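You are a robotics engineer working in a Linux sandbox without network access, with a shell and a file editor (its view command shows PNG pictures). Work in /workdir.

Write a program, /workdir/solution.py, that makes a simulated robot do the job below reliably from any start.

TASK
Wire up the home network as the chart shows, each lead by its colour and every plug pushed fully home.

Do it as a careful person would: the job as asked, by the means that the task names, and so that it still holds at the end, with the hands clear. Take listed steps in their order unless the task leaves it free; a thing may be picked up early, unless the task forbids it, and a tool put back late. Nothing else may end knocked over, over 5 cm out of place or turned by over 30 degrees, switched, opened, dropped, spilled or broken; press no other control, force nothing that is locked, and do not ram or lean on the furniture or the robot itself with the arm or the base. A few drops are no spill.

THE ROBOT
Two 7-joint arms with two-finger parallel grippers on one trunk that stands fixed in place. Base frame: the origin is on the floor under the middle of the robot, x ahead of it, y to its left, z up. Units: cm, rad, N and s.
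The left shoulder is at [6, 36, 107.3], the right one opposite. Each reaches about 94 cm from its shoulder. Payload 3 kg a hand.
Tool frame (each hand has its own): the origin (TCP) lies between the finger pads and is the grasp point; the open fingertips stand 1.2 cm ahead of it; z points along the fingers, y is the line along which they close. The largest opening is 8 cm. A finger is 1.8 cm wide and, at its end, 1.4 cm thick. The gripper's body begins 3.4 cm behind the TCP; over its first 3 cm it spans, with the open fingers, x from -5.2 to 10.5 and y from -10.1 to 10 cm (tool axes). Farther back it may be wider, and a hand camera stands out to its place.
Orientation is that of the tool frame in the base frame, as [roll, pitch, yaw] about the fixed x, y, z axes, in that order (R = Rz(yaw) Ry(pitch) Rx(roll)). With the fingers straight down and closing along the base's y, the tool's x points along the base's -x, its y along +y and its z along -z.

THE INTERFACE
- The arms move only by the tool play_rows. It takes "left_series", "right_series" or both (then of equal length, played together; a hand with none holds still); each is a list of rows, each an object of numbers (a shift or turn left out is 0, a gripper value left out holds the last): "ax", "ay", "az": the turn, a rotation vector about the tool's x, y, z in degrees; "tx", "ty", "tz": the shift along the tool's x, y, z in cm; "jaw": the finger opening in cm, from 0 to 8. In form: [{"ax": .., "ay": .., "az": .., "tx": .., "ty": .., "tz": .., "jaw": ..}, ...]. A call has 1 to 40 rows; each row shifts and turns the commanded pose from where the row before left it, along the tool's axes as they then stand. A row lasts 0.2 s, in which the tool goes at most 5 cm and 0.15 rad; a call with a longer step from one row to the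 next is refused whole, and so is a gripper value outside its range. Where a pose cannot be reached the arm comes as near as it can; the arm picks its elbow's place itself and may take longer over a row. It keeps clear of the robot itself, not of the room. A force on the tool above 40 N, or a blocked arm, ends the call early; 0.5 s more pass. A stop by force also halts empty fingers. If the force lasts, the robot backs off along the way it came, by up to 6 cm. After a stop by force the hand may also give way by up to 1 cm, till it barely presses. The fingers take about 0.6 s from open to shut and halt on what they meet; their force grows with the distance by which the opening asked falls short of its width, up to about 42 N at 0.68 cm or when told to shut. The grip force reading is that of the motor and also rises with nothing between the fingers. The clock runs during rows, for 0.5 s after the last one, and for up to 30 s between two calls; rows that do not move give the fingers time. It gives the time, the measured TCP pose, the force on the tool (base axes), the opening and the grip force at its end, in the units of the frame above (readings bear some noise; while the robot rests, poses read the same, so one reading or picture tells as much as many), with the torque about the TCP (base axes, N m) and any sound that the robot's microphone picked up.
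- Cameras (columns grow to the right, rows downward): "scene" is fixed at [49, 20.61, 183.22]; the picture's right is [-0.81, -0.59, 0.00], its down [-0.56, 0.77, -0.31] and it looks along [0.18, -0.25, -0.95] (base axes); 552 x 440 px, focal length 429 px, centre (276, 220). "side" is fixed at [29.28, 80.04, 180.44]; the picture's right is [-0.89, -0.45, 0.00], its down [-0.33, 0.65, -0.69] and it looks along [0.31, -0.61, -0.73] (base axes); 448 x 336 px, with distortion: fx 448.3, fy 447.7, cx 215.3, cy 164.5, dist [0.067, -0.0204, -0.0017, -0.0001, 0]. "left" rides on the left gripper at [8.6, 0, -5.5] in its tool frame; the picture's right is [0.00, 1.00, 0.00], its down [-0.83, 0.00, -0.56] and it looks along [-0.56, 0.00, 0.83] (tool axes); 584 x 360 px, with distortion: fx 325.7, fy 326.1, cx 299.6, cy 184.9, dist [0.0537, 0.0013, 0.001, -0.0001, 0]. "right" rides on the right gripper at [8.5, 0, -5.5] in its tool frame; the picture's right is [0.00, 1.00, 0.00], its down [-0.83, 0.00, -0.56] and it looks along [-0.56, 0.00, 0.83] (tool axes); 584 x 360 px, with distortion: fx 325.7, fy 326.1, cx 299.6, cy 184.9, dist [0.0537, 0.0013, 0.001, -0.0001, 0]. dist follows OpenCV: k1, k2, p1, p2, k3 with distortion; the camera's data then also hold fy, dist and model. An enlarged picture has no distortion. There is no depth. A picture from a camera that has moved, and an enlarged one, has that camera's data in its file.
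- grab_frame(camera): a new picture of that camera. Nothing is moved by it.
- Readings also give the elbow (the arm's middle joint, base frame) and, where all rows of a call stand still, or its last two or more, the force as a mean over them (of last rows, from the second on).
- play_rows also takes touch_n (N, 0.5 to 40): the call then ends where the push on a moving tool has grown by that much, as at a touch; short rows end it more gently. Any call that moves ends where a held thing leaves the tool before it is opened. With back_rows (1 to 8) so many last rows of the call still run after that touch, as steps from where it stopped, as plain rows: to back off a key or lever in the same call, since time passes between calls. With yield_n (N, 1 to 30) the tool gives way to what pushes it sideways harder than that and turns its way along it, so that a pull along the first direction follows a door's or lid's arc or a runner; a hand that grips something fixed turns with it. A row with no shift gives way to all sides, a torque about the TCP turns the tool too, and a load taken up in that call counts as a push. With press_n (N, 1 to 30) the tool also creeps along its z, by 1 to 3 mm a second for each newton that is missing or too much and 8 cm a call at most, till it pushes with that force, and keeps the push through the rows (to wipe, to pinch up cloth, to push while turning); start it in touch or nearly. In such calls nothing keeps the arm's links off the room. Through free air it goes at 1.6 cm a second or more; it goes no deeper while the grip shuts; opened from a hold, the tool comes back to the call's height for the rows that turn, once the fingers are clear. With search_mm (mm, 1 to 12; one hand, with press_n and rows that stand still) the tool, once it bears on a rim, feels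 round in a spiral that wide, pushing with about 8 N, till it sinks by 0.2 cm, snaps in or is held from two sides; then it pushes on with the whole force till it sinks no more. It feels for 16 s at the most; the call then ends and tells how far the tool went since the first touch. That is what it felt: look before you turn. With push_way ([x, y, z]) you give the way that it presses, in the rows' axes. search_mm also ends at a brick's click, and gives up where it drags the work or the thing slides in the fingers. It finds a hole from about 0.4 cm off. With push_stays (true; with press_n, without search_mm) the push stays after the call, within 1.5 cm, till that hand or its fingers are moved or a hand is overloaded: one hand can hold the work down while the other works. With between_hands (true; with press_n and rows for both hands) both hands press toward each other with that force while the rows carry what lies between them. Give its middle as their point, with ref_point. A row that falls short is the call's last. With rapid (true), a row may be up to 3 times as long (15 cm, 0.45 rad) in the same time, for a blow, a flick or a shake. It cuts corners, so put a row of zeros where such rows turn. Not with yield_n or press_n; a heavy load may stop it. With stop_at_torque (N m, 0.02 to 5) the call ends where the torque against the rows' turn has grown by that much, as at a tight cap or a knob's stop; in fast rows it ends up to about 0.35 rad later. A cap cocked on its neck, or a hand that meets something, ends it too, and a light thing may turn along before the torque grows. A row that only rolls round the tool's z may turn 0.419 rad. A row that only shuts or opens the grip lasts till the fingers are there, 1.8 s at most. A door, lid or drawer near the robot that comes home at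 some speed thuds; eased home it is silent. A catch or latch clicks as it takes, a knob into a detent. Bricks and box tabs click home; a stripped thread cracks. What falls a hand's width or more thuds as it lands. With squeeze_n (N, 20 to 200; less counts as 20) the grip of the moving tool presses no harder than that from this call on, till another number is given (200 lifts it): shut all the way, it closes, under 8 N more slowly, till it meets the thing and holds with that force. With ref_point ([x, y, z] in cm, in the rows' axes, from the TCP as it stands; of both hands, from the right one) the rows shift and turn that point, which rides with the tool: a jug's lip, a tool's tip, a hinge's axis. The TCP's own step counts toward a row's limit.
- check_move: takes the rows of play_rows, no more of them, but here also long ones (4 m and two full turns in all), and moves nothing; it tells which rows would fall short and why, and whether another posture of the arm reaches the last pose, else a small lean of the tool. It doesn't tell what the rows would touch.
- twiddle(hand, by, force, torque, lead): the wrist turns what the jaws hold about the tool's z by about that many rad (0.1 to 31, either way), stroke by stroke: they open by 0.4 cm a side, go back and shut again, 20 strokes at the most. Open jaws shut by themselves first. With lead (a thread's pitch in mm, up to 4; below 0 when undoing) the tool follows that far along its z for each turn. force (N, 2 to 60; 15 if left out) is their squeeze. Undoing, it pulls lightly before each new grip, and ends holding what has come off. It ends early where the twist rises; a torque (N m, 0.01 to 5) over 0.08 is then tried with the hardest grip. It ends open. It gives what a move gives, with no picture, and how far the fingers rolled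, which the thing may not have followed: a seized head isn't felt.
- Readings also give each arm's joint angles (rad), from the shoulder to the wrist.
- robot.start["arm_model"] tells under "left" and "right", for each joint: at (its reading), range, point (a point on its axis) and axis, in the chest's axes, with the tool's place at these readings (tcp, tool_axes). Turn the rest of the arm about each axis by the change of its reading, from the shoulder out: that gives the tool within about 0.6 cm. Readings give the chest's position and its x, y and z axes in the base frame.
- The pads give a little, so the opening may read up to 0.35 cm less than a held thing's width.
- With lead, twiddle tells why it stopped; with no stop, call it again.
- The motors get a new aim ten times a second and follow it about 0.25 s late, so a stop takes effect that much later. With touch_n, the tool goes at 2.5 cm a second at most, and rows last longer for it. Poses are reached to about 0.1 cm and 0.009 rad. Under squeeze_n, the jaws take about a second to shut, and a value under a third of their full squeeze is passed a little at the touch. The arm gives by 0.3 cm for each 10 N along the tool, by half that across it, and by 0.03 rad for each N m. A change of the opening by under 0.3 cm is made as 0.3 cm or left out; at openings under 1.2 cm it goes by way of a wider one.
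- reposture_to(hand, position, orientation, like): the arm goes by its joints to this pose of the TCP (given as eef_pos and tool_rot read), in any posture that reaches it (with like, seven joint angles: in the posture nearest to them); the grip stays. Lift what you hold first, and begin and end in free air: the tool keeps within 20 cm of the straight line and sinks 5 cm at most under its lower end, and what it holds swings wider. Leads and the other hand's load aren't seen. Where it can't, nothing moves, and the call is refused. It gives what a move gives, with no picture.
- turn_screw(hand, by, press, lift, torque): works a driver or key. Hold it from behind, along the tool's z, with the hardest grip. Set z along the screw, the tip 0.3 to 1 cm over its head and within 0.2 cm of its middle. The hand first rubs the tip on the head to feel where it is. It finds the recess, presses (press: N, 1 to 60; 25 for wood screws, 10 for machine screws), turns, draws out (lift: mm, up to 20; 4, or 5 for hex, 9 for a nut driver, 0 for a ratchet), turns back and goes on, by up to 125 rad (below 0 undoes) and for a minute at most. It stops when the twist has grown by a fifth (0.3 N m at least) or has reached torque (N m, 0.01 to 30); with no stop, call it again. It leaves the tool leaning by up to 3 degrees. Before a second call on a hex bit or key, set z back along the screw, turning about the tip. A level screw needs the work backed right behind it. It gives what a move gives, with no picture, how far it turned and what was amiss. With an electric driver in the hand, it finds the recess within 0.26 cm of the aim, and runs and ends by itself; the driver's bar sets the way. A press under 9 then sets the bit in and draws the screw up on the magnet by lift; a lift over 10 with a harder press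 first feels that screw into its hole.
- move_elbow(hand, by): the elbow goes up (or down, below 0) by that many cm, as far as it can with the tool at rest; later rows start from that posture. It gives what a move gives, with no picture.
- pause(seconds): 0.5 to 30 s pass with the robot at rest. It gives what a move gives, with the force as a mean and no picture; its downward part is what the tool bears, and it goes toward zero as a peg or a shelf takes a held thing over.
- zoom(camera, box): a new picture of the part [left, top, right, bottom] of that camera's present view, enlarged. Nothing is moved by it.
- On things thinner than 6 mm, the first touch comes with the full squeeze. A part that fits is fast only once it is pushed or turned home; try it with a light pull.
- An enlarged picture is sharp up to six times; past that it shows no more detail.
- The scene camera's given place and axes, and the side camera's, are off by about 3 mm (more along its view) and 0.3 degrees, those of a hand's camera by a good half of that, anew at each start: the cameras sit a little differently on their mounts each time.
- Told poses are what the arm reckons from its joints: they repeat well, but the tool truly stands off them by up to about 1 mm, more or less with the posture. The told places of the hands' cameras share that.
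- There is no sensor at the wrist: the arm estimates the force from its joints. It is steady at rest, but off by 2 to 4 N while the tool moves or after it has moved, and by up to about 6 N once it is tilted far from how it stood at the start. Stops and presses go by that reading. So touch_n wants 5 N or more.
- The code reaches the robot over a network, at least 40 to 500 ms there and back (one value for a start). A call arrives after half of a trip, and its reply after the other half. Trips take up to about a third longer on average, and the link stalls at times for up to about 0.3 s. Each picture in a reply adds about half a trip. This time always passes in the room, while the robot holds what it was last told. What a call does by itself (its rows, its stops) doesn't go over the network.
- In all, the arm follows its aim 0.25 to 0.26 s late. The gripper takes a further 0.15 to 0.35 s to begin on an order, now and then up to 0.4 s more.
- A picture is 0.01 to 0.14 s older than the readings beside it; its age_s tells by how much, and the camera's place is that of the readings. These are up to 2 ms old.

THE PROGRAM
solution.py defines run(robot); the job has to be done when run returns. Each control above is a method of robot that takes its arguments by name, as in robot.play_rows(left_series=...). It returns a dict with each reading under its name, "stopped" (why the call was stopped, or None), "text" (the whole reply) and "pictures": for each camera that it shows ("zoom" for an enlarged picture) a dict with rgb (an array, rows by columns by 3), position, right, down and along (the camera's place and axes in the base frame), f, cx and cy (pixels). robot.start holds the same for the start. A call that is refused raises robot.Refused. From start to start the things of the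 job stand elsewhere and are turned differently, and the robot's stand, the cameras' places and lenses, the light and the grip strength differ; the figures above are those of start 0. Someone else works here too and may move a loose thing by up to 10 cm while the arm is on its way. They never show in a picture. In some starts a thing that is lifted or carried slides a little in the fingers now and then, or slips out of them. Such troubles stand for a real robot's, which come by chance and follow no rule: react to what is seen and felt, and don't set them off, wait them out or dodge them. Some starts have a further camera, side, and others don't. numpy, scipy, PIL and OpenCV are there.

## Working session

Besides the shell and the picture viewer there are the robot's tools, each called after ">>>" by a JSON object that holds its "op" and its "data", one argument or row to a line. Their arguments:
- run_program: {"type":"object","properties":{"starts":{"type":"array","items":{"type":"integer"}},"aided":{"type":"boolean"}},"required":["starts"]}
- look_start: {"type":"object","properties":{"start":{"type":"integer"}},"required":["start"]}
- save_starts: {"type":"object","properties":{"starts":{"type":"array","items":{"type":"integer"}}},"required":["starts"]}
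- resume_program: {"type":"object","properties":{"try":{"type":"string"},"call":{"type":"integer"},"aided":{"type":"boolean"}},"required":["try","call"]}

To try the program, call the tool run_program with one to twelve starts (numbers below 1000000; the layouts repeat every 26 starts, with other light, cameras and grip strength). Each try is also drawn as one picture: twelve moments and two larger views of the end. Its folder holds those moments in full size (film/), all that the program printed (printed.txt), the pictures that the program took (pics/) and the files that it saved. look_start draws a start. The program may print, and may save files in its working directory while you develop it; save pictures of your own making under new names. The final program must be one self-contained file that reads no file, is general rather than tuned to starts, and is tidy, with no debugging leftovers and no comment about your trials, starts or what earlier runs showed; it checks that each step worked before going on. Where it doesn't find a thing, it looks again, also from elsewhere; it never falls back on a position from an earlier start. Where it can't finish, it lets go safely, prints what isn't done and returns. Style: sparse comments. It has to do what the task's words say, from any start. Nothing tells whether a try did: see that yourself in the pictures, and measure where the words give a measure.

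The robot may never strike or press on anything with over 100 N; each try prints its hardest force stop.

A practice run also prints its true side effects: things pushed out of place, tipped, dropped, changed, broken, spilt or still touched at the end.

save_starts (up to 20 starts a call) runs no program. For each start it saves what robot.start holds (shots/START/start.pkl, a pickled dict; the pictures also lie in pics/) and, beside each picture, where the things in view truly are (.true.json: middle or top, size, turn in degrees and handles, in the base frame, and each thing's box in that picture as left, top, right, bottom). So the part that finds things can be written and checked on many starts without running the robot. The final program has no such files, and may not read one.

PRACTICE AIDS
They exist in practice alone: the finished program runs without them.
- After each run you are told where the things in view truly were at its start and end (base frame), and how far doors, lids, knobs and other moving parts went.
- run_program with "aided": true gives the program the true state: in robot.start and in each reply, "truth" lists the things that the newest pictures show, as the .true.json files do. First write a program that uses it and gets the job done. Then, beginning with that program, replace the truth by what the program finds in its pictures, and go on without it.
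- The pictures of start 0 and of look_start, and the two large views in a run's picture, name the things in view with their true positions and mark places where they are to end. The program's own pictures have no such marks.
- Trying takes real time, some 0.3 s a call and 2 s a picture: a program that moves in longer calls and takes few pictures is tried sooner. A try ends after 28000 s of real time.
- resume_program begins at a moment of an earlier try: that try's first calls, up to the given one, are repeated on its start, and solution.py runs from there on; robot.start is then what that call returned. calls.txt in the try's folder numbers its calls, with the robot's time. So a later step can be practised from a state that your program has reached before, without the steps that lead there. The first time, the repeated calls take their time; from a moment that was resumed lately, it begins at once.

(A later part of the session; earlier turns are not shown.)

>>> {"op": "run_program", "data": {
  "starts": [0,2,7,21],
  "aided": true
}}

```text
start 0: the program ran to its end; ended at 691 s after 517 calls; force stops 0; side effects: none; picture: runs/010_start0/film.png
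truly, at the start (base frame, cm): red lead middle [72.6, 11.4, 74.3]; red plug middle [73.9, 30.5, 74.6], turned 0.0 degrees; red plug middle [73.9, -7.7, 74.6], turned 180.0 degrees; black lead middle [55.5, 14.7, 74.4]; black plug middle [58.9, 32.5, 74.6], turned 1.0 degrees; black plug middle [63.6, -1.3, 74.7], turned -154.0 degrees; yellow lead middle [61.3, 3.2, 74.3]; yellow plug middle [67.5, 21.2, 74.6], turned -11.0 degrees; yellow plug middle [60.8, -15.7, 74.6], turned -178.0 degrees; blue lead middle [67.8, -34.6, 74.3]; blue plug middle [68.6, -15.2, 74.6], turned 3.0 degrees; blue plug middle [70.9, -53.7, 74.6], turned -177.0 degrees; green lead middle [53.6, -35.0, 74.2]; green plug middle [56.9, -15.5, 74.6], turned 2.0 degrees; green plug middle [58.3, -54.1, 74.6], turned -178.0 degrees
truly, at the end (base frame, cm): red lead middle [69.4, 10.2, 76.9]; red plug middle [76.6, 22.3, 78.2], turned -88.0 degrees; red plug middle [76.6, 6.7, 78.2], turned -89.0 degrees; black lead middle [67.1, 4.1, 76.3]; black plug middle [76.6, 16.7, 78.2], turned -89.0 degrees; black plug middle [76.6, -8.7, 78.2], turned -89.0 degrees; yellow lead middle [66.9, -5.8, 76.0]; yellow plug middle [76.8, 0.3, 78.2], turned -90.0 degrees; yellow plug middle [76.8, -13.9, 78.2], turned -90.0 degrees; blue lead middle [66.8, -27.2, 76.1]; blue plug middle [76.8, -19.1, 78.2], turned -90.0 degrees; blue plug middle [76.8, -35.5, 78.2], turned -90.0 degrees; green lead middle [66.7, -36.9, 76.2]; green plug middle [76.8, -24.3, 78.2], turned -90.0 degrees; green plug middle [76.8, -49.5, 78.2], turned -91.0 degrees
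 red0 red~ red~ red2 blu~ yel5 yel3 blu6 blu~ blu8 bla1 bla~ bla~ bla4 gre9 gre7!plug gre7 real 1269

start 2: the program ran to its end; ended at 256 s after 170 calls; force stops 0; side effects: none; picture: runs/010_start2/film.png
truly, at the start (base frame, cm): red lead middle [72.6, 23.6, 74.3]; red plug middle [73.2, 42.8, 74.6], turned 2.0 degrees; red plug middle [74.7, 4.6, 74.6], turned -178.0 degrees; black lead middle [58.4, 22.5, 74.4]; black plug middle [58.6, 41.9, 74.6], turned 10.0 degrees; black plug middle [65.3, 4.3, 74.6], turned -170.0 degrees; yellow lead middle [62.6, 12.1, 74.3]; yellow plug middle [67.2, 31.0, 74.6], turned -9.0 degrees; yellow plug middle [61.4, -7.2, 74.6], turned 171.0 degrees; blue lead middle [72.9, -32.6, 74.3]; blue plug middle [71.0, -13.3, 74.6], turned 12.0 degrees; blue plug middle [78.7, -51.1, 74.6], turned -169.0 degrees; green lead middle [65.3, -27.2, 74.3]; green plug middle [65.4, -7.5, 74.6], turned 11.0 degrees; green plug middle [73.0, -45.3, 74.6], turned -169.0 degrees
truly, at the end (base frame, cm): red lead middle [66.8, 24.5, 76.2]; red plug middle [76.6, 32.3, 78.2], turned -90.0 degrees; red plug middle [76.6, 16.7, 78.2], turned -90.0 degrees; black lead middle [58.4, 22.4, 74.4]; black plug middle [58.6, 41.9, 74.6], turned 10.0 degrees; black plug middle [65.3, 4.3, 74.6], turned -169.0 degrees; yellow lead middle [62.6, 12.1, 74.3]; yellow plug middle [67.2, 31.0, 74.6], turned -9.0 degrees; yellow plug middle [61.4, -7.2, 74.6], turned 171.0 degrees; blue lead middle [64.5, -39.6, 74.6]; blue plug middle [67.6, -25.8, 74.7], turned -36.0 degrees; blue plug middle [77.8, -48.2, 74.7], turned -125.0 degrees; green lead middle [64.8, -27.7, 74.3]; green plug middle [65.4, -7.5, 74.6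], turned 11.0 degrees; green plug middle [70.8, -47.1, 74.6], turned -172.0 degrees; wiring chart middle [109.0, -6.2, 90.3], turned -90.0 degrees
ead
    radius = view.inside(colour, points)[0]
             ~~~~~~~~~~~^^^^^^^^^^^^^^^^
  File "solution.py", line 280, in inside
    seen = (sample(unknown, uv, 1.0) < 0.1) & (depth > 1)
            ~~~~~~^^^^^^^^^^^^^^^^^^
  File "solution.py", line 137, in sample
    values = cv2.remap(image, padded, None, cv2.INTER_LINEAR, borderValue=(outside,) * 3)
cv2.error: OpenCV(4.12.0) /io/opencv/modules/imgproc/src/imgwarp.cpp:1703: error: (-215:Assertion failed) !_map1.empty() in function 'remap'


 red0 red~ blu~ red~ red2 real 471

start 7: the program ran to its end; ended at 728 s after 530 calls; force stops 0; side effects: none; picture: runs/010_start7/film.png
truly, at the start (base frame, cm): red lead middle [72.9, 18.5, 74.3]; red plug middle [75.6, 37.4, 74.6], turned -4.0 degrees; red plug middle [72.8, -0.7, 74.6], turned 176.0 degrees; black lead middle [56.1, 27.6, 74.3]; black plug middle [63.9, 45.4, 74.6], turned -13.0 degrees; black plug middle [55.2, 8.2, 74.6], turned 167.0 degrees; yellow lead middle [71.1, 30.6, 74.3]; yellow plug middle [77.9, 48.8, 74.6], turned -15.0 degrees; yellow plug middle [67.8, 11.6, 74.6], turned 165.0 degrees; blue lead middle [66.6, -23.1, 74.4]; blue plug middle [68.1, -4.3, 74.6], turned -5.0 degrees; blue plug middle [71.8, -41.2, 74.6], turned -170.0 degrees; green lead middle [67.3, -31.1, 74.3]; green plug middle [72.6, -12.3, 74.6], turned -3.0 degrees; green plug middle [70.1, -50.7, 74.6], turned 178.0 degrees
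truly, at the end (base frame, cm): red lead middle [66.9, 29.2, 76.2]; red plug middle [76.6, 37.3, 78.2], turned -90.0 degrees; red plug middle [76.6, 21.7, 78.3], turned -90.0 degrees; black lead middle [63.0, 17.5, 75.3]; black plug middle [60.7, 36.9, 74.6], turned 6.0 degrees; black plug middle [76.6, 6.3, 78.2], turned -90.0 degrees; yellow lead middle [66.6, 8.1, 76.2]; yellow plug middle [76.8, 15.3, 78.2], turned -89.0 degrees; yellow plug middle [76.8, 1.1, 78.2], turned -90.0 degrees; blue lead middle [66.7, -12.3, 76.3]; blue plug middle [76.8, -4.1, 78.2], turned -89.0 degrees; blue plug middle [76.8, -20.5, 78.2], turned -91.0 degrees; green lead middle [66.6, -22.1, 76.1]; green plug middle [76.7, -9.3, 78.2], turned -88.0 degrees; green plug middle [76.8, -34.5, 78.2], turned -90.0 degrees
Not done: no way was found to take hold of the remaining leads
 red~ yel5 yel~ yel~ gre9 gre~ gre~ yel3 gre7 blu~ ? blu6 blu~ blu8 red0 red~ red2 bla4 real 1273

start 21: the program ran to its end; ended at 182 s after 144 calls; force stops 0; side effects: none; picture: runs/010_start21/film.png
truly, at the start (base frame, cm): red lead middle [70.5, 31.9, 74.3]; red plug middle [71.6, 51.0, 74.6], turned 0.0 degrees; red plug middle [71.9, 12.8, 74.6], turned -180.0 degrees; black lead middle [65.5, 17.6, 74.3]; black plug middle [62.1, 36.8, 74.6], turned -2.0 degrees; black plug middle [60.4, -1.4, 74.6], turned 177.0 degrees; yellow lead middle [61.5, 27.4, 74.3]; yellow plug middle [67.0, 46.0, 74.6], turned -11.0 degrees; yellow plug middle [59.6, 8.1, 74.6], turned 169.0 degrees; blue lead middle [75.3, -23.6, 74.3]; blue plug middle [71.1, -4.3, 74.6], turned 18.0 degrees; blue plug middle [82.9, -41.0, 74.6], turned -162.0 degrees; green lead middle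 [60.7, -18.2, 74.3]; green plug middle [66.5, 0.6, 74.6], turned -5.0 degrees; green plug middle [62.9, -37.8, 74.6], turned 175.0 degrees
truly, at the end (base frame, cm): red lead middle [63.7, 43.9, 76.6]; red plug middle [76.5, 42.4, 78.2], turned -93.0 degrees; red plug middle [63.3, 32.0, 75.0], turned -161.0 degrees; black lead middle [65.5, 17.5, 74.3]; black plug middle [62.0, 36.8, 74.6], turned -3.0 degrees; black plug middle [60.4, -1.4, 74.6], turned 178.0 degrees; yellow lead middle [61.5, 27.3, 74.3]; yellow plug middle [67.0, 46.0, 74.6], turned -11.0 degrees; yellow plug middle [59.6, 8.1, 74.6], turned 169.0 degrees; blue lead middle [69.3, -31.3, 74.3]; blue plug middle [64.8, -12.8, 74.6], turned 4.0 degrees; blue plug middle [82.1, -44.1, 74.6], turned -137.0 degrees; green lead middle [60.3, -18.2, 74.3]; green plug middle [66.4, 0.7, 74.6], turned -12.0 degrees; green plug middle [62.9, -37.8, 74.6], turned 175.0 degrees; wiring chart middle [108.1, 1.4, 90.3], turned -96.0 degrees
ead
    radius = view.inside(colour, points)[0]
             ~~~~~~~~~~~^^^^^^^^^^^^^^^^
  File "solution.py", line 280, in inside
    seen = (sample(unknown, uv, 1.0) < 0.1) & (depth > 1)
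            ~~~~~~^^^^^^^^^^^^^^^^^^
  File "solution.py", line 137, in sample
    values = cv2.remap(image, padded, None, cv2.INTER_LINEAR, borderValue=(outside,) * 3)
cv2.error: OpenCV(4.12.0) /io/opencv/modules/imgproc/src/imgwarp.cpp:1703: error: (-215:Assertion failed) !_map1.empty() in function 'remap'


 blu~ red0 red~ red~ real 322
```

```bash
cd /workdir; for d in runs/010_start*; do n=$(basename $d); mkdir -p data/$n; cp $d/pics/* $d/*.pkl $d/log.txt data/$n/ 2>/dev/null; done; du -sh data; df -h . | tail -1; head -90 runs/010_start0/log.txt | cut -c1-330
```

```text
227M	data
/dev/vda        252G  2.2G   79G   3% /
SCENE 0 #14 r34 [] red(-4,8,0.5 h91 p2 m0.02) red(-4,-30,0.7 h-92 p5 m0.04) yel(-10,-1,0.5 h79 p2 m0.03) yel(-17,-38,0.9 h-90 p6 m0.06) gre(-20,-76,0.7 h-89 p6 m0.04) gre(-21,-38,0.9 h94 p8 m0.05 ERR -0.4,0.2,0.3,2,8) blu(-7,-76,0.6 h-87 p3 m0.03) blu(-9,-38,0.8 h96 p6 m0.05) bla(-19,10,0.5 h91 p0 m0.02) bla(-14,-24,0.7 h-64 p-2
  CHOOSE red direct port0 left cost1.7 [-4.   7.7  1.5 90.7 11.6] open2.8 behind0.0 flip0
   #26 t29 l 6 [-3.96  7.66  8.47 90.66 11.8   0.21] w 8.0 F [ 1.  1. -2.]     
  near 1 #25 r44 [] red(-4,8,0.6 h90 p-1 m0.02) 
  CONFIRM red direct port0 left cost1.9 [-3.8  7.1  1.4 89.6 -1. ] open2.8 behind0.0 flip0
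   #29 t31 l 6 [-3.83  7.11  3.67 89.4  -1.09 -0.02] w 2.77 F [1. 1. 0.]     
   #30 t33 l 5 [-3.71  7.17  1.78 89.85 -1.03  0.09] w 2.77 F [-0.  1.  1.] {'touch_n': 8}    
   #31 t35 l 11 [-3.74  7.17  1.28 89.68 -0.97 -0.09] w 2.77 F [-0.  1. -0.] {'touch_n': 6} stopped in row 8 (left hand): the force on the tool changed by as much as was asked; the commanded pose now lies on the row's line, as far along as the tool got   
   #32 t36 l 2 [-3.83  7.12  1.37 89.68 -0.97 -0.09] w 2.77 F [ 0.  1. -1.]     
   #33 t37 l 1 [-3.83  7.12  1.37 89.68 -0.97 -0.09] w 1.1 F [ 0.  1. -1.]     
  TAKE True
   #34 inhand [('red', array([-3.88,  8.22,  0.61]), array([-0.05,  1.1 , -0.76]), 90.0, 90)]
   #35 t41 l 12 [-4.81  3.57  8.   44.88 -0.4  -0.09] w 1.1 F [ 0.  2. -0.]     
   #36 t44 l 12 [-5.76 -0.02  4.98  0.07 -0.29  0.09] w 1.1 F [-0.  0. -1.]     
   #37 inhand [('red', array([-4.68,  0.02,  4.21]), array([ 1.08,  0.04, -0.77]), 1.0, 91)]
   #38 t45 l 4 [-3.76 -0.02  4.95 -0.4   0.29  0.03] w 1.1 F [-1.  1. -0.]     
   #39 t52 l 5 [-2.23  0.02  5.04 -0.11 -1.38  0.09] w 1.1 F [-2.  0. -1.] {'press_n': 25, 'search_mm': 4} stopped in row 5 (left hand): it sank and bears again, or is held from two sides; the commanded pose is now the measured one  snap ('q', array([ 0.4,  0.9, -0.3,  1.5,  0.3,  0.8,  0. ]))
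      TEXT ['the left tool went since the first touch: [0.77, 0.02, 0.06]']
   #40 inhand [('red', array([-1.18,  0.02,  4.21]), array([ 1.05, -0.  , -0.83]), 0.0, 89)]
  PLUGIN True
   #41 t53 l 1 [-2.23  0.02  5.04 -0.11 -1.38  0.09] w 2.3 F [-1.  1. -1.]     
   #42 t56 l 9 [-3.17  0.01 14.99 -0.11 -0.29  0.32] w 2.3 F [ 0.  0. -1.]     
SCENE 2 #45 r123 [0] red(-5,-28,0.7 h-61 p2 m0.03) yel(-10,-1,0.5 h79 p2 m0.03) yel(-17,-38,0.8 h-90 p6 m0.06) gre(-20,-76,0.6 h-89 p5 m0.04) gre(-21,-38,0.9 h96 p13 m0.05 ERR -0.4,0.2,0.3,4,13) blu(-7,-76,0.6 h-87 p3 m0.04) blu(-10,-38,0.9 h95 p5 m0.05) bla(-19,10,0.5 h92 p3 m0.03) bla(-14,-24,0.7 h-64 p-1 m0.03) 
  CHOOSE red pinch port2 right cost6.7 [ -7.4 -23.1   1.3 -25.7   5. ] open3.0 behind3.3 flip0
   #56 t72 r 6 [ -7.36 -23.07   8.27 -25.89   4.93  -0.32] w 8.0 F [-1. -0.  0.]     
  near 3 #55 r132 [0] red(-4,-28,0.7 h-60 p-0 m0.02) yel(-17,-38,0.6 h-89 p-0 m0.02) blu(-10,-38,1.3 h96 p11 m0.05 ERR -0.0,0.3,0.7,3,11) bla(-14,-24,0.9 h-63 p-11 m0.03 ERR -0.1,-0.1,0.2,1,8) 
  CONFIRM red pinch port2 right cost7.6 [ -6.9 -23.6   1.3 -25.4   5. ] open3.0 behind2.5 flip0
   #59 t75 r 5 [ -6.9  -23.6    3.47 -25.44   5.1    0.09] w 3.02 F [-1.  0.  0.]     
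   #60 t76 r 5 [ -6.91 -23.6    1.68 -25.44   5.1    0.09] w 3.02 F [-1.  0.  1.] {'touch_n': 8}    
   #61 t79 r 10 [ -6.89 -23.54   1.31 -25.32   5.1    0.03] w 3.0 F [-1.  0.  2.] {'touch_n': 6} stopped in row 8 (right hand): the force on the tool changed by as much as was asked; the commanded pose now lies on the row's line, as far along as the tool go   
   #62 t80 r 2 [ -6.9  -23.71   1.31 -25.44   4.58   0.21] w 3.0 F [-0. -0.  0.]     
   #63 t81 r 1 [ -6.88 -23.64   1.35 -25.44   4.58   0.21] w 0.29 F [-1. -0.  0.]     
  TAKE True
  REST [-17.   -14.6    2.37 -21.41   5.     0.  ]
   #64 t85 r 18 [-17.01 -14.64   2.33 -21.43   4.98  -0.21] w 0.29 F [ 0. -1.  2.]     
   #65 t86 r 1 [-17.01 -14.63   2.34 -21.43   4.98  -0.21] w 2.18 F [ 0. -1.  2.]     
   #66 t89 r 10 [-18.   -14.33  15.03 -21.31  -0.     0.03] w 2.18 F [-0.  0.  0.]     
SCENE 4 #69 r176 [0] red(-15,-20,0.9 h-70 p-1 m0.05) yel(-10,-1,0.6 h78 p1 m0.03) yel(-17,-38,0.9 h-92 p9 m0.05 ERR -0.2,-0.3,0.2,-4,9) gre(-20,-76,0.7 h-88 p1 m0.03) gre(-21,-38,0.9 h94 p8 m0.06 ERR -0.4,0.2,0.3,2,8) blu(-7,-76,0.6 h-88 p4 m0.03) blu(-9,-38,0.9 h95 p4 m0.05) bla(-14,-24,0.8 h-63 p-3 m0.03) bla(-19,10,0.5 h92 p2
  CHOOSE red pinch port2 left cost8.0 [-19.1 -10.7   1.3 -62.4   5. ] open1.6 behind7.3 flip0
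   #82 t106 l 6 [-19.02 -10.75   8.31 -62.51   4.76  -0.09] w 8.0 F [-0.  1. -2.]     
  near 5 #81 r185 [0] red(-15,-19,0.9 h-71 p-2 m0.03 ERR -0.3,-0.1,0.2,-1,-1) yel(-17,-38,0.6 h95 p1 m0.05 ERR -0.3,-0.1,0.0,-177,1) gre(-21,-39,0.7 h93 p6 m0.05 ERR -1.1,0.0,0.1,1,6) bla(-14,-24,0.7 h-63 p-3 m0.03) 
  CONFIRM red pinch port2 left cost8.8 [-19.1 -10.4   1.3 -62.7   5. ] open1.6 behind7.5 flip0
   #85 t108 l 5 [-19.16 -10.42   3.46 -62.51   5.39  -0.09] w 1.66 F [0. 1. 0.]     
   #86 t110 l 5 [-19.1  -10.43   1.67 -63.02   4.93  -0.21] w 1.66 F [1. 0. 1.] {'touch_n': 8}    
   #87 t112 l 10 [-19.06 -10.45   1.33 -62.51   4.87  -0.09] w 1.66 F [0. 1. 1.] {'touch_n': 6} stopped in row 7 (left hand): the force on the tool changed by as much as was asked; the commanded pose now lies on the row's line, as far along as the tool got   
   #88 t113 l 2 [-19.09 -10.35   1.36 -62.51   4.87  -0.09] w 1.66 F [1. 1. 1.]     
   #89 t114 l 1 [-19.1  -10.37   1.38 -62.91   4.81   0.21] w 0.3 F [1. 1. 1.]     
  TAKE True
  REST [-19.    -8.93   1.87 -24.42   5.     0.  ]
   #90 t118 l 15 [-19.06  -9.02   1.85 -24.23   5.27  -0.32] w 0.3 F [-2.  1. -1.]     
   #91 t120 l 1 [-19.06  -9.01   1.84 -24.12   5.27  -0.32] w 2.2 F [-2.  1. -1.]     
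   #92 t122 l 10 [-19.94  -8.58  15.04 -24.23  -0.11  -0.09] w 2.2 F [ 0.  1. -0.]     
SCENE 6 #95 r226 [0] red(-12,-16,0.7 h-46 p-1 m0.04) yel(-10,-1,0.5 h78 p1 m0.03) yel(-17,-38,0.9 h-92 p11 m0.06 ERR -0.2,-0.3,0.3,-4,11) gre(-20,-76,0.6 h-88 p2 m0.03) gre(-21,-38,0.9 h96 p14 m0.06 ERR -0.4,0.2,0.3,4,14) blu(-7,-76,0.5 h-89 p5 m0.04) blu(-10,-38,0.9 h97 p7 m0.06 ERR -0.3,0.3,0.3,4,7) bla(-14,-24,0.7 h-64 p-1 m0
  CHOOSE red direct port2 left cost1.6 [-12.7 -15.2   1.6 -46.   18.7] open2.8 behind0.0 flip0
   #108 t138 l 7 [-12.72 -15.12   8.53 -46.23  18.79   0.03] w 8.0 F [-2.  1.  0.]     
  near 7 #107 r235 [0] red(-12,-16,0.8 h-46 p-3 m0.03) yel(-17,-38,0.6 h-89 p-0 m0.01) gre(-21,-39,0.8 h93 p7 m0.03 ERR -0.9,0.1,0.2,1,7) blu(-9,-38,0.8 h101 p13 m0.05 ERR -0.5,0.2,0.2,8,13) bla(-15,-23,0.3 h119 p15 m0.06 ERR -0.7,-0.0,-0.4,-178,12) 
  CONFIRM red direct port2 left cost1.5 [-12.8 -15.    1.6 -46.4  16.7] open2.8 behind0.0 flip0
   #111 t141 l 5 [-12.76 -14.98   3.81 -46.01  16.79  -0.32] w 2.81 F [-1.  1.  1.]     
   #112 t142 l 5 [-12.87 -14.9    2.05 -46.29  16.79   0.21] w 2.81 F [-1.  1.  0.] {'touch_n': 8}    
   #113 t145 l 12 [-12.77 -14.97   1.45 -46.81  16.79   0.09] w 2.81 F [-1.  1.  0.] {'touch_n': 6} stopped in row 9 (left hand): the force on the tool changed by as much as was asked; the commanded pose now lies on the row's line, as far along as the tool got   
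   #114 t146 l 2 [-12.79 -14.99   1.58 -46.35  16.27   0.21] w 2.81 F [-1.  1.  0.]     
   #115 t147 l 1 [-12.8  -14.99   1.58 -46.35  16.27   0.21] w 1.1 F [-1.  1.  1.]     
  TAKE True
   #116 inhand [('red', array([-12.08, -15.77,   0.71]), array([ 0.72, -0.78, -0.87]), -46.0, 87)]
   #117 t152 l 19 [ -5.69 -15.58   4.95  -0.11  19.77  -0.21] w 1.1 F [-2.  0.  0.]     
   #118 inhand [('red', array([ -4.58, -15.58,   4.11]), array([ 1.11, -0.  , -0.84]), -1.0, 91)]
   #119 t154 l 4 [ -3.74 -15.62   4.91   0.36  19.48  -0.21] w 1.1 F [-2.  1. -0.]     
   #120 t163 l 5 [ -2.22 -15.6    5.19   0.41  16.1    0.32] w 1.1 F [-4.  0.  1.] {'press_n': 25, 'search_mm': 4} stopped in row 5 (left hand): it sank and bears again, or is held from two sides; the commanded pose is now the measured one  snap ('q', array([ 0.8,  1. , -0.5,  1.5,  0.5,  0.5,  0.2]))
      TEXT ['the left tool went since the first touch: [0.7, -0.01, 0.22]']
   #121 inhand [('red', array([ -1.18, -15.58,   4.31]), array([ 1.04,  0.02, -0.88]), 0.0, 87)]
  PLUGIN True
   #122 t165 l 1 [ -2.22 -15.6    5.19   0.41  16.1    0.32] w 2.3 F [-2.  1. -0.]     
   #123 t167 l 10 [ -3.19 -15.6   15.01   0.3    0.23   0.32] w 2.3 F [-0. -0.  0.]     
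SCENE 8 #126 r307 [0, 2] yel(-10,-1,0.5 h79 p1 m0.04) yel(-17,-38,0.9 h-93 p10 m0.06 ERR -0.2,-0.3,0.3,-5,10) gre(-20,-76,0.7 h-89 p5 m0.03) gre(-21,-38,0.9 h96 p12 m0.06 ERR -0.4,0.3,0.3,4,12) blu(-7,-76,0.6 h-88 p3 m0.04) blu(-10,-38,0.9 h97 p7 m0.05 ERR -0.3,0.3,0.3,4,7) bla(-19,10,0.5 h91 p0 m0.02) bla(-14,-24,0.8 h-64 p-1 m
  CHOOSE blue pinch port6 right cost7.0 [ -9.2 -43.9   1.4  47.8  15. ] open3.0 behind3.6 flip0
   #138 t183 r 6 [ -9.14 -43.92   8.39  48.08  15.18  -0.03] w 8.0 F [-0.  0. -0.]     
  near 9 #137 r315 [0, 2] yel(-17,-38,1.1 h-90 p20 m0.05 ERR 0.1,-0.1,0.4,-2,20) gre(-21,-38,0.6 h92 p-1 m0.02 ERR -0.5,0.1,0.0,-0,1) blu(-9,-38,0.7 h94 p1 m0.02 ERR -0.4,0.1,0.0,1,1) bla(-14,-24,0.6 h-67 p2 m0.06) 
  CONFIRM blue pinch port6 right cost8.1 [ -9.3 -44.8   1.3  45.3   5. ] open3.0 behind4.5 flip0
   #141 t185 r 6 [ -9.33 -44.8    3.44  45.11   5.1    0.15] w 3.02 F [-1. -1.  0.]     
   #142 t187 r 5 [ -9.25 -44.76   1.71  45.11   5.1    0.15] w 3.02 F [-1.  0.  1.] {'touch_n': 8}    
   #143 t189 r 10 [ -9.2  -44.79   1.29  45.11   5.1    0.15] w 3.0 F [-0.  0.  1.] {'touch_n': 6} stopped in row 8 (right hand): the force on the tool changed by as much as was asked; the commanded pose now lies on the row's line, as far along as the tool go   
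   #144 t190 r 2 [ -9.31 -44.85   1.34  45.68   4.98  -0.44] w 3.02 F [0. 1. 0.]     
   #145 t192 r 1 [ -9.31 -44.87   1.35  45.56   4.7   -0.38] w 0.33 F [0. 0. 0.]     
  TAKE True
  REST [-17.   -46.32   1.87  34.1    5.     0.  ]
   #146 t195 r 14 [-17.01 -46.28   1.9   34.28   4.93  -0.09] w 0.33 F [-1.  0.  1.]     
   #147 t196 r 1 [-17.   -46.28   1.89  34.28   4.93  -0.09] w 2.24 F [-1.  0.  1.]     
   #148 t199 r 10 [-17.89 -46.95  14.95  34.16   0.11   0.21] w 2.24 F [-1.  0.  0.]     
SCENE 10 #151 r354 [0, 2] yel(-10,-1,0.6 h77 p-1 m0.04) yel(-17,-38,0.9 h-90 p6 m0.06) gre(-20,-76,0.7 h-89 p4 m0.03) gre(-21,-38,0.9 h94 p8 m0.05 ERR -0.4,0.3,0.3,2,8) blu(-9,-72,0.6 h-60 p4 m0.02) blu(-12,-41,0.7 h53 p-0 m0.03) bla(-19,10,0.5 h91 p-0 m0.03) bla(-14,-24,0.7 h-64 p-1 m0.03) 
  CHOOSE yellow direct port5 right cost3.3 [-17.3 -36.9   1.6 -89.9  16.3] open2.2 behind0.0 flip0
```

View /workdir/runs/010_start0/film.png

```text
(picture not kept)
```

```bash
cd /workdir; ls; wc -l parts/*; cat parts/00_head.py parts/10_view.py
```

```text
data
dev
parts
pics
runs
shots
solution.py
start0
v
  163 parts/00_head.py
  120 parts/10_view.py
  174 parts/20_ports.py
   30 parts/25_chart.py
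  191 parts/30_leads.py
   86 parts/35_scene.py
   80 parts/40_rig.py
  175 parts/50_plan.py
  231 parts/60_job.py
 1250 total
"""Wires up the home network: reads the chart, finds ports and leads, and plugs each lead in.

Lengths are in cm. After the survey all poses are in the row frame: its origin is on the table under
the leftmost port, x points into the devices, y to the left and z up.
"""
import itertools
from dataclasses import dataclass

import cv2
import numpy as np
from scipy import ndimage
from scipy.optimize import least_squares
from scipy.sparse.csgraph import connected_components, dijkstra
from scipy.spatial import cKDTree
from scipy.spatial.transform import Rotation

HANDS = ('left', 'right')
SIDES = {'left': 1, 'right': -1}
COLOURS = ('red', 'yellow', 'green', 'blue', 'black')
X, Y, UP = np.eye(3)
DOWN = np.diag([-1.0, 1.0, -1.0])

PORT_HEIGHT = 4.2
SLOT = (1.3, 0.9)
CORD_RADIUS = 0.25
CORD_LENGTH = 33.0
BOOT = 1.2

# The hand in its tool frame: body, the case on its front, wrist and camera.
HAND_BOXES = (((-2, -10.1, -11), (2, 10.1, -3.4)), ((-5.2, -1.8, -8.1), (-2, 1.8, -4.5)))
WRIST_BOX = ((-4.6, -4.6, -20), (4.6, 4.6, -11))
CAMERA_CORNERS = np.array([(x, y, z) for x, z in ((5, -6.5), (7.5, -6.25), (9.5, -4.95), (10.8, -6.9)) for y in (-1.2, 0, 1.2)])
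WRIST_LENGTH = 21.0
TIP_GAP = 0.12

# What it costs to lay a lead down again instead of plugging it in at once.
DETOUR = 4.0

# From left to right: name, kinds of its ports, case beyond the outer ports, height.
DEVICES = (
    ('power hub', ('power', 'power'), 3.7, 7.6),
    ('cable modem', ('power', 'lan'), 3.7, 9.6),
    ('mesh router', ('power', 'lan', 'lan', 'lan'), 3.2, 7.6),
    ('backup drive', ('lan',), 5.5, 11.6),
    ('phone adapter', ('lan',), 5.5, 7.6),
)
DEVICE_DEPTH = 13.0
PORT_KINDS = [kind for device in DEVICES for kind in device[1]]


@dataclass(frozen=True)
class Shape:
    """A plug's measures. Its own frame starts at the front of the body, with x toward the nose."""
    width: float
    height: float
    body: float
    nose: float
    rounding: float


SHAPES = {'lan': Shape(1.5, 1.2, 2.6, 1.2, 0.2), 'power': Shape(1.2, 1.2, 2.4, 1.0, 0.2)}


class Stuck(Exception):
    """The job can't be carried on."""


def unit(v):
    return v / np.linalg.norm(v, axis=-1, keepdims=True)


def turn(axis, degrees):
    return Rotation.from_rotvec(np.radians(degrees) * axis).as_matrix()


def along(heading):
    return np.array([np.cos(np.radians(heading)), np.sin(np.radians(heading)), 0.0])


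def heading_of(v):
    return np.degrees(np.arctan2(v[..., 1], v[..., 0]))


def wrap(degrees):
    return (degrees + 180) % 360 - 180


def hand_axes(poses):
    """Tool axes of poses (x, y, z, heading, tilt, roll): fingers down, leaning forward by tilt, the camera behind."""
    return Rotation.from_euler('ZYX', np.asarray(poses)[..., 3:] * (1, -1, 1), degrees=True).as_matrix() @ DOWN


def hand_frame(pose):
    return Frame(pose[:3], hand_axes(pose))


def hand_pose(frame, near_heading):
    heading, pitch, roll = Rotation.from_matrix(frame.axes @ DOWN).as_euler('ZYX', degrees=True)
    return np.r_[frame.origin, near_heading + wrap(heading - near_heading), -pitch, roll]


def changed(pose, **values):
    return np.array([values.get(name, old) for name, old in zip(('x', 'y', 'z', 'heading', 'tilt', 'roll'), pose)], float)


def finger_boxes(opening):
    """The fingers in the tool frame, from the pads up."""
    gap = opening / 2
    sections = ((-0.9, 1.2, 0.9, 1.4), (-1.6, -0.9, 1.0, 2.1), (-3.4, -1.6, 1.05, 2.6))
    return [((-half, min(side * gap, side * (gap + thick)), back), (half, max(side * gap, side * (gap + thick)), front))
            for back, front, half, thick in sections for side in (-1, 1)]


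def lattice(*axes):
    return np.stack(np.meshgrid(*axes, indexing='ij'), -1)


def corners(low, high):
    return lattice(*zip(low, high)).reshape(-1, 3)


def box_distance(points, low, high):
    """Signed distance from a box, in the box's axes."""
    beyond = np.maximum(np.subtract(low, points), np.subtract(points, high))
    return np.linalg.norm(np.maximum(beyond, 0), axis=-1) + np.minimum(beyond.max(-1), 0)


def disc(radius):
    size = 2 * max(1, int(round(radius))) + 1
    return cv2.getStructuringElement(cv2.MORPH_ELLIPSE, (size, size))


def sample(image, uv, outside=0.0):
    """Bilinear values of an image at pixel places of any shape."""
    flat = uv.reshape(-1, 2).astype(np.float32)
    padded = np.concatenate([flat, np.zeros((-len(flat) % 512, 2), np.float32)]).reshape(-1, 512, 2)
    values = cv2.remap(image, padded, None, cv2.INTER_LINEAR, borderValue=(outside,) * 3)
    return values.reshape((-1,) + image.shape[2:])[:len(flat)].reshape(uv.shape[:-1] + image.shape[2:])


class Frame:
    """A rigid frame, given in its parent's coordinates."""

    def __init__(self, origin=(0, 0, 0), axes=np.eye(3)):
        self.origin = np.array(origin, float)
        self.axes = np.array(axes, float)

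    def out(self, points):
        return np.asarray(points) @ self.axes.T + self.origin

    def into(self, points):
        return (np.asarray(points) - self.origin) @ self.axes

    def __matmul__(self, child):
        return Frame(self.out(child.origin), self.axes @ child.axes)

    def inverse(self):
        return Frame(-self.origin @ self.axes, self.axes.T)

    def shifted(self, by):
        return Frame(self.origin + by, self.axes)


class View:
    """A picture with its camera model and the masks of the leads' colours."""

    def __init__(self, picture, world, tint=None):
        self.rgb = np.asarray(picture['rgb'], np.float32)
        axes = Rotation.from_matrix(np.array([picture[k] for k in ('right', 'down', 'along')]).T).as_matrix()
        self.pose = world.inverse() @ Frame(picture['position'], axes)
        self.focal = np.array([picture['f'], picture.get('fy', picture['f'])])
        self.centre = np.array([picture['cx'], picture['cy']]) - 0.5
        self.dist = np.array(picture.get('dist', np.zeros(5)), float)
        self.size = np.array(self.rgb.shape[1::-1])
        self.tint = self.main_tint() if tint is None else tint
        self.masks = self.classify()
        self.blind = np.zeros(self.rgb.shape[:2], bool)
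        self.murky = self.blind.copy()
        self.depths = {}

    def main_tint(self):
        """The commonest colour among the brighter pixels, which is the table's."""
        pixels = cv2.blur(self.rgb, (5, 5))[::4, ::4].reshape(-1, 3) + 1
        pixels = pixels[(pixels.mean(1) > 0.5 * np.median(pixels)) & (pixels.max(1) < 254)]
        chroma = np.log(pixels[:, ::2] / pixels[:, 1:2])
        tree = cKDTree(chroma)
        mode = chroma[::10][np.argmax(tree.query_ball_point(chroma[::10], 0.035, return_length=True))]
        tint = np.median(pixels[tree.query_ball_point(mode, 0.05)], 0)
        return tint / tint.mean()

    def classify(self):
        flat = cv2.GaussianBlur(self.rgb, (0, 0), 0.5) / self.tint.astype(np.float32)
        high, low = flat.max(2), flat.min(2)
        saturation = (high - low) / (high + 8)
        hue = cv2.cvtColor(flat / 400, cv2.COLOR_RGB2HSV)[..., 0]
        grey = flat.mean(2)
        self.plain = (saturation < 0.11) & (grey > 0.45 * np.percentile(grey, 70))
        weight = cv2.resize(self.plain.astype(np.float32), None, fx=0.125, fy=0.125, interpolation=cv2.INTER_AREA)
        total = cv2.resize(grey * self.plain, None, fx=0.125, fy=0.125, interpolation=cv2.INTER_AREA)
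        total, weight = (sum(k * cv2.GaussianBlur(a, (0, 0), s) for k, s in ((1, 2), (0.01, 20))) for a in (total, weight))
        light = cv2.resize((total + 1e-6 * np.median(grey)) / (weight + 1e-6), tuple(self.size))
        self.value = high / light
        vivid = (saturation > 0.5) & (high - low > 0.22 * light)
        masks = {
            'red': vivid & ((hue < 20) | (hue > 320)),
            'yellow': vivid & (hue > 28) & (hue < 75) & (self.value > 0.55),
            'green': vivid & (hue > 100) & (hue < 175),
            'blue': vivid & (hue > 200) & (hue < 260) & (saturation > 0.58) & (self.value > 0.5),
        }
        coloured = cv2.dilate(np.any(list(masks.values()), 0).astype(np.uint8), np.ones((3, 3), np.uint8))
        bluish = flat[..., 2] > 1.15 * flat[..., 0]
        masks['black'] = (grey < np.where(bluish, 0.65, 0.42) * light) & (high - low < 0.3 * light) & (coloured == 0)
        return masks

    def project(self, points):
        """Pixel places and depths of points; those behind the camera land far outside."""
        local = self.pose.into(points)
        depth = local[..., 2]
        x, y = (np.clip(local[..., k] / np.maximum(depth, 1e-3), -3, 3) for k in (0, 1))
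        if self.dist.any():
            k1, k2, p1, p2, k3 = self.dist[:5]
            r2 = np.minimum(x * x + y * y, 2)
            gain = 1 + r2 * (k1 + r2 * (k2 + r2 * k3))
            x, y = (x * gain + 2 * p1 * x * y + p2 * (r2 + 2 * x * x),
                    y * gain + 2 * p2 * x * y + p1 * (r2 + 2 * y * y))
        return np.stack([x, y], -1) * self.focal + self.centre, depth

    def rays(self, uv):
        ideal = (np.asarray(uv, float) - self.centre) / self.focal
        flat = ideal.reshape(-1, 1, 2)
        if self.dist.any():
            flat = cv2.undistortPoints(flat, np.eye(3), self.dist)
        local = np.concatenate([flat.reshape(ideal.shape), np.ones(ideal.shape[:-1] + (1,))], -1)
        return local @ self.pose.axes.T

    def meet(self, uv, axis, level):
        """Where the pixels' rays meet the plane at that level of an axis."""
        rays = self.rays(uv)
        return self.pose.origin + rays * ((level - self.pose.origin[axis]) / rays[..., axis])[..., None]

    def shows(self, uv, margin=1):
        return np.all((uv >= margin) & (uv <= self.size - 1 - margin), -1)

    def cover(self, points, margin=0):
        """The mask of a convex body's outline."""
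        mask = np.zeros(self.rgb.shape[:2], np.uint8)
        uv, depth = self.project(points)
        if (depth > 1).sum() > 2:
            cv2.fillConvexPoly(mask, cv2.convexHull(np.round(uv[depth > 1]).astype(np.int32)), 1)
        return (cv2.dilate(mask, disc(margin)) if margin else mask) > 0

    def mark_fingers(self, tool, opening):
        self.blind[:4] = True
        for box in finger_boxes(opening):
            self.blind |= self.cover(tool.out(corners(*box)), 6)

    def unknown(self, colour):
        return self.blind | self.murky if colour == 'black' else self.blind

    def depth_map(self, colour):
        """Signed distance in pixels into a lead's mask, bridged where other cords cross it, and where that is unsure."""
        if colour not in self.depths:
            scale = self.focal[0] / self.pose.origin[2]
            own = (self.masks[colour] & ~self.unknown(colour)).astype(np.uint8)
            others = np.any([m for c, m in self.masks.items() if c != colour], 0) & ~self.murky
            others |= np.any([self.masks[c] for c in COLOURS[:4] if c != colour], 0)
            others = cv2.dilate(others.astype(np.uint8), disc(2))
            own = cv2.morphologyEx(own, cv2.MORPH_CLOSE, disc(1))
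            own |= cv2.morphologyEx(own, cv2.MORPH_CLOSE, disc(0.55 * scale)) & others
            own = ndimage.binary_fill_holes(own) & (cv2.morphologyEx(own, cv2.MORPH_CLOSE, disc(0.3 * scale)) > 0)
            inner, outer = (cv2.distanceTransform(m.astype(np.uint8), cv2.DIST_L2, 0) for m in (own, ~own))
            signed = cv2.GaussianBlur(np.where(own, inner - 0.5, 0.5 - np.minimum(outer, 500)), (0, 0), 0.6)
            self.depths[colour] = signed, self.unknown(colour).astype(np.float32), (others & ~own).astype(np.float32)
        return self.depths[colour]

    def inside(self, colour, points):
        """How deep points lie in a lead's outline in cm, whether they can be seen, and whether a cord hides them."""
        signed, unknown, others = self.depth_map(colour)
        uv, depth = self.project(points)
        seen = (sample(unknown, uv, 1.0) < 0.1) & (depth > 1)
        return sample(signed, uv, -20.0) * depth / self.focal[0], seen, sample(others, uv) > 0.5
```

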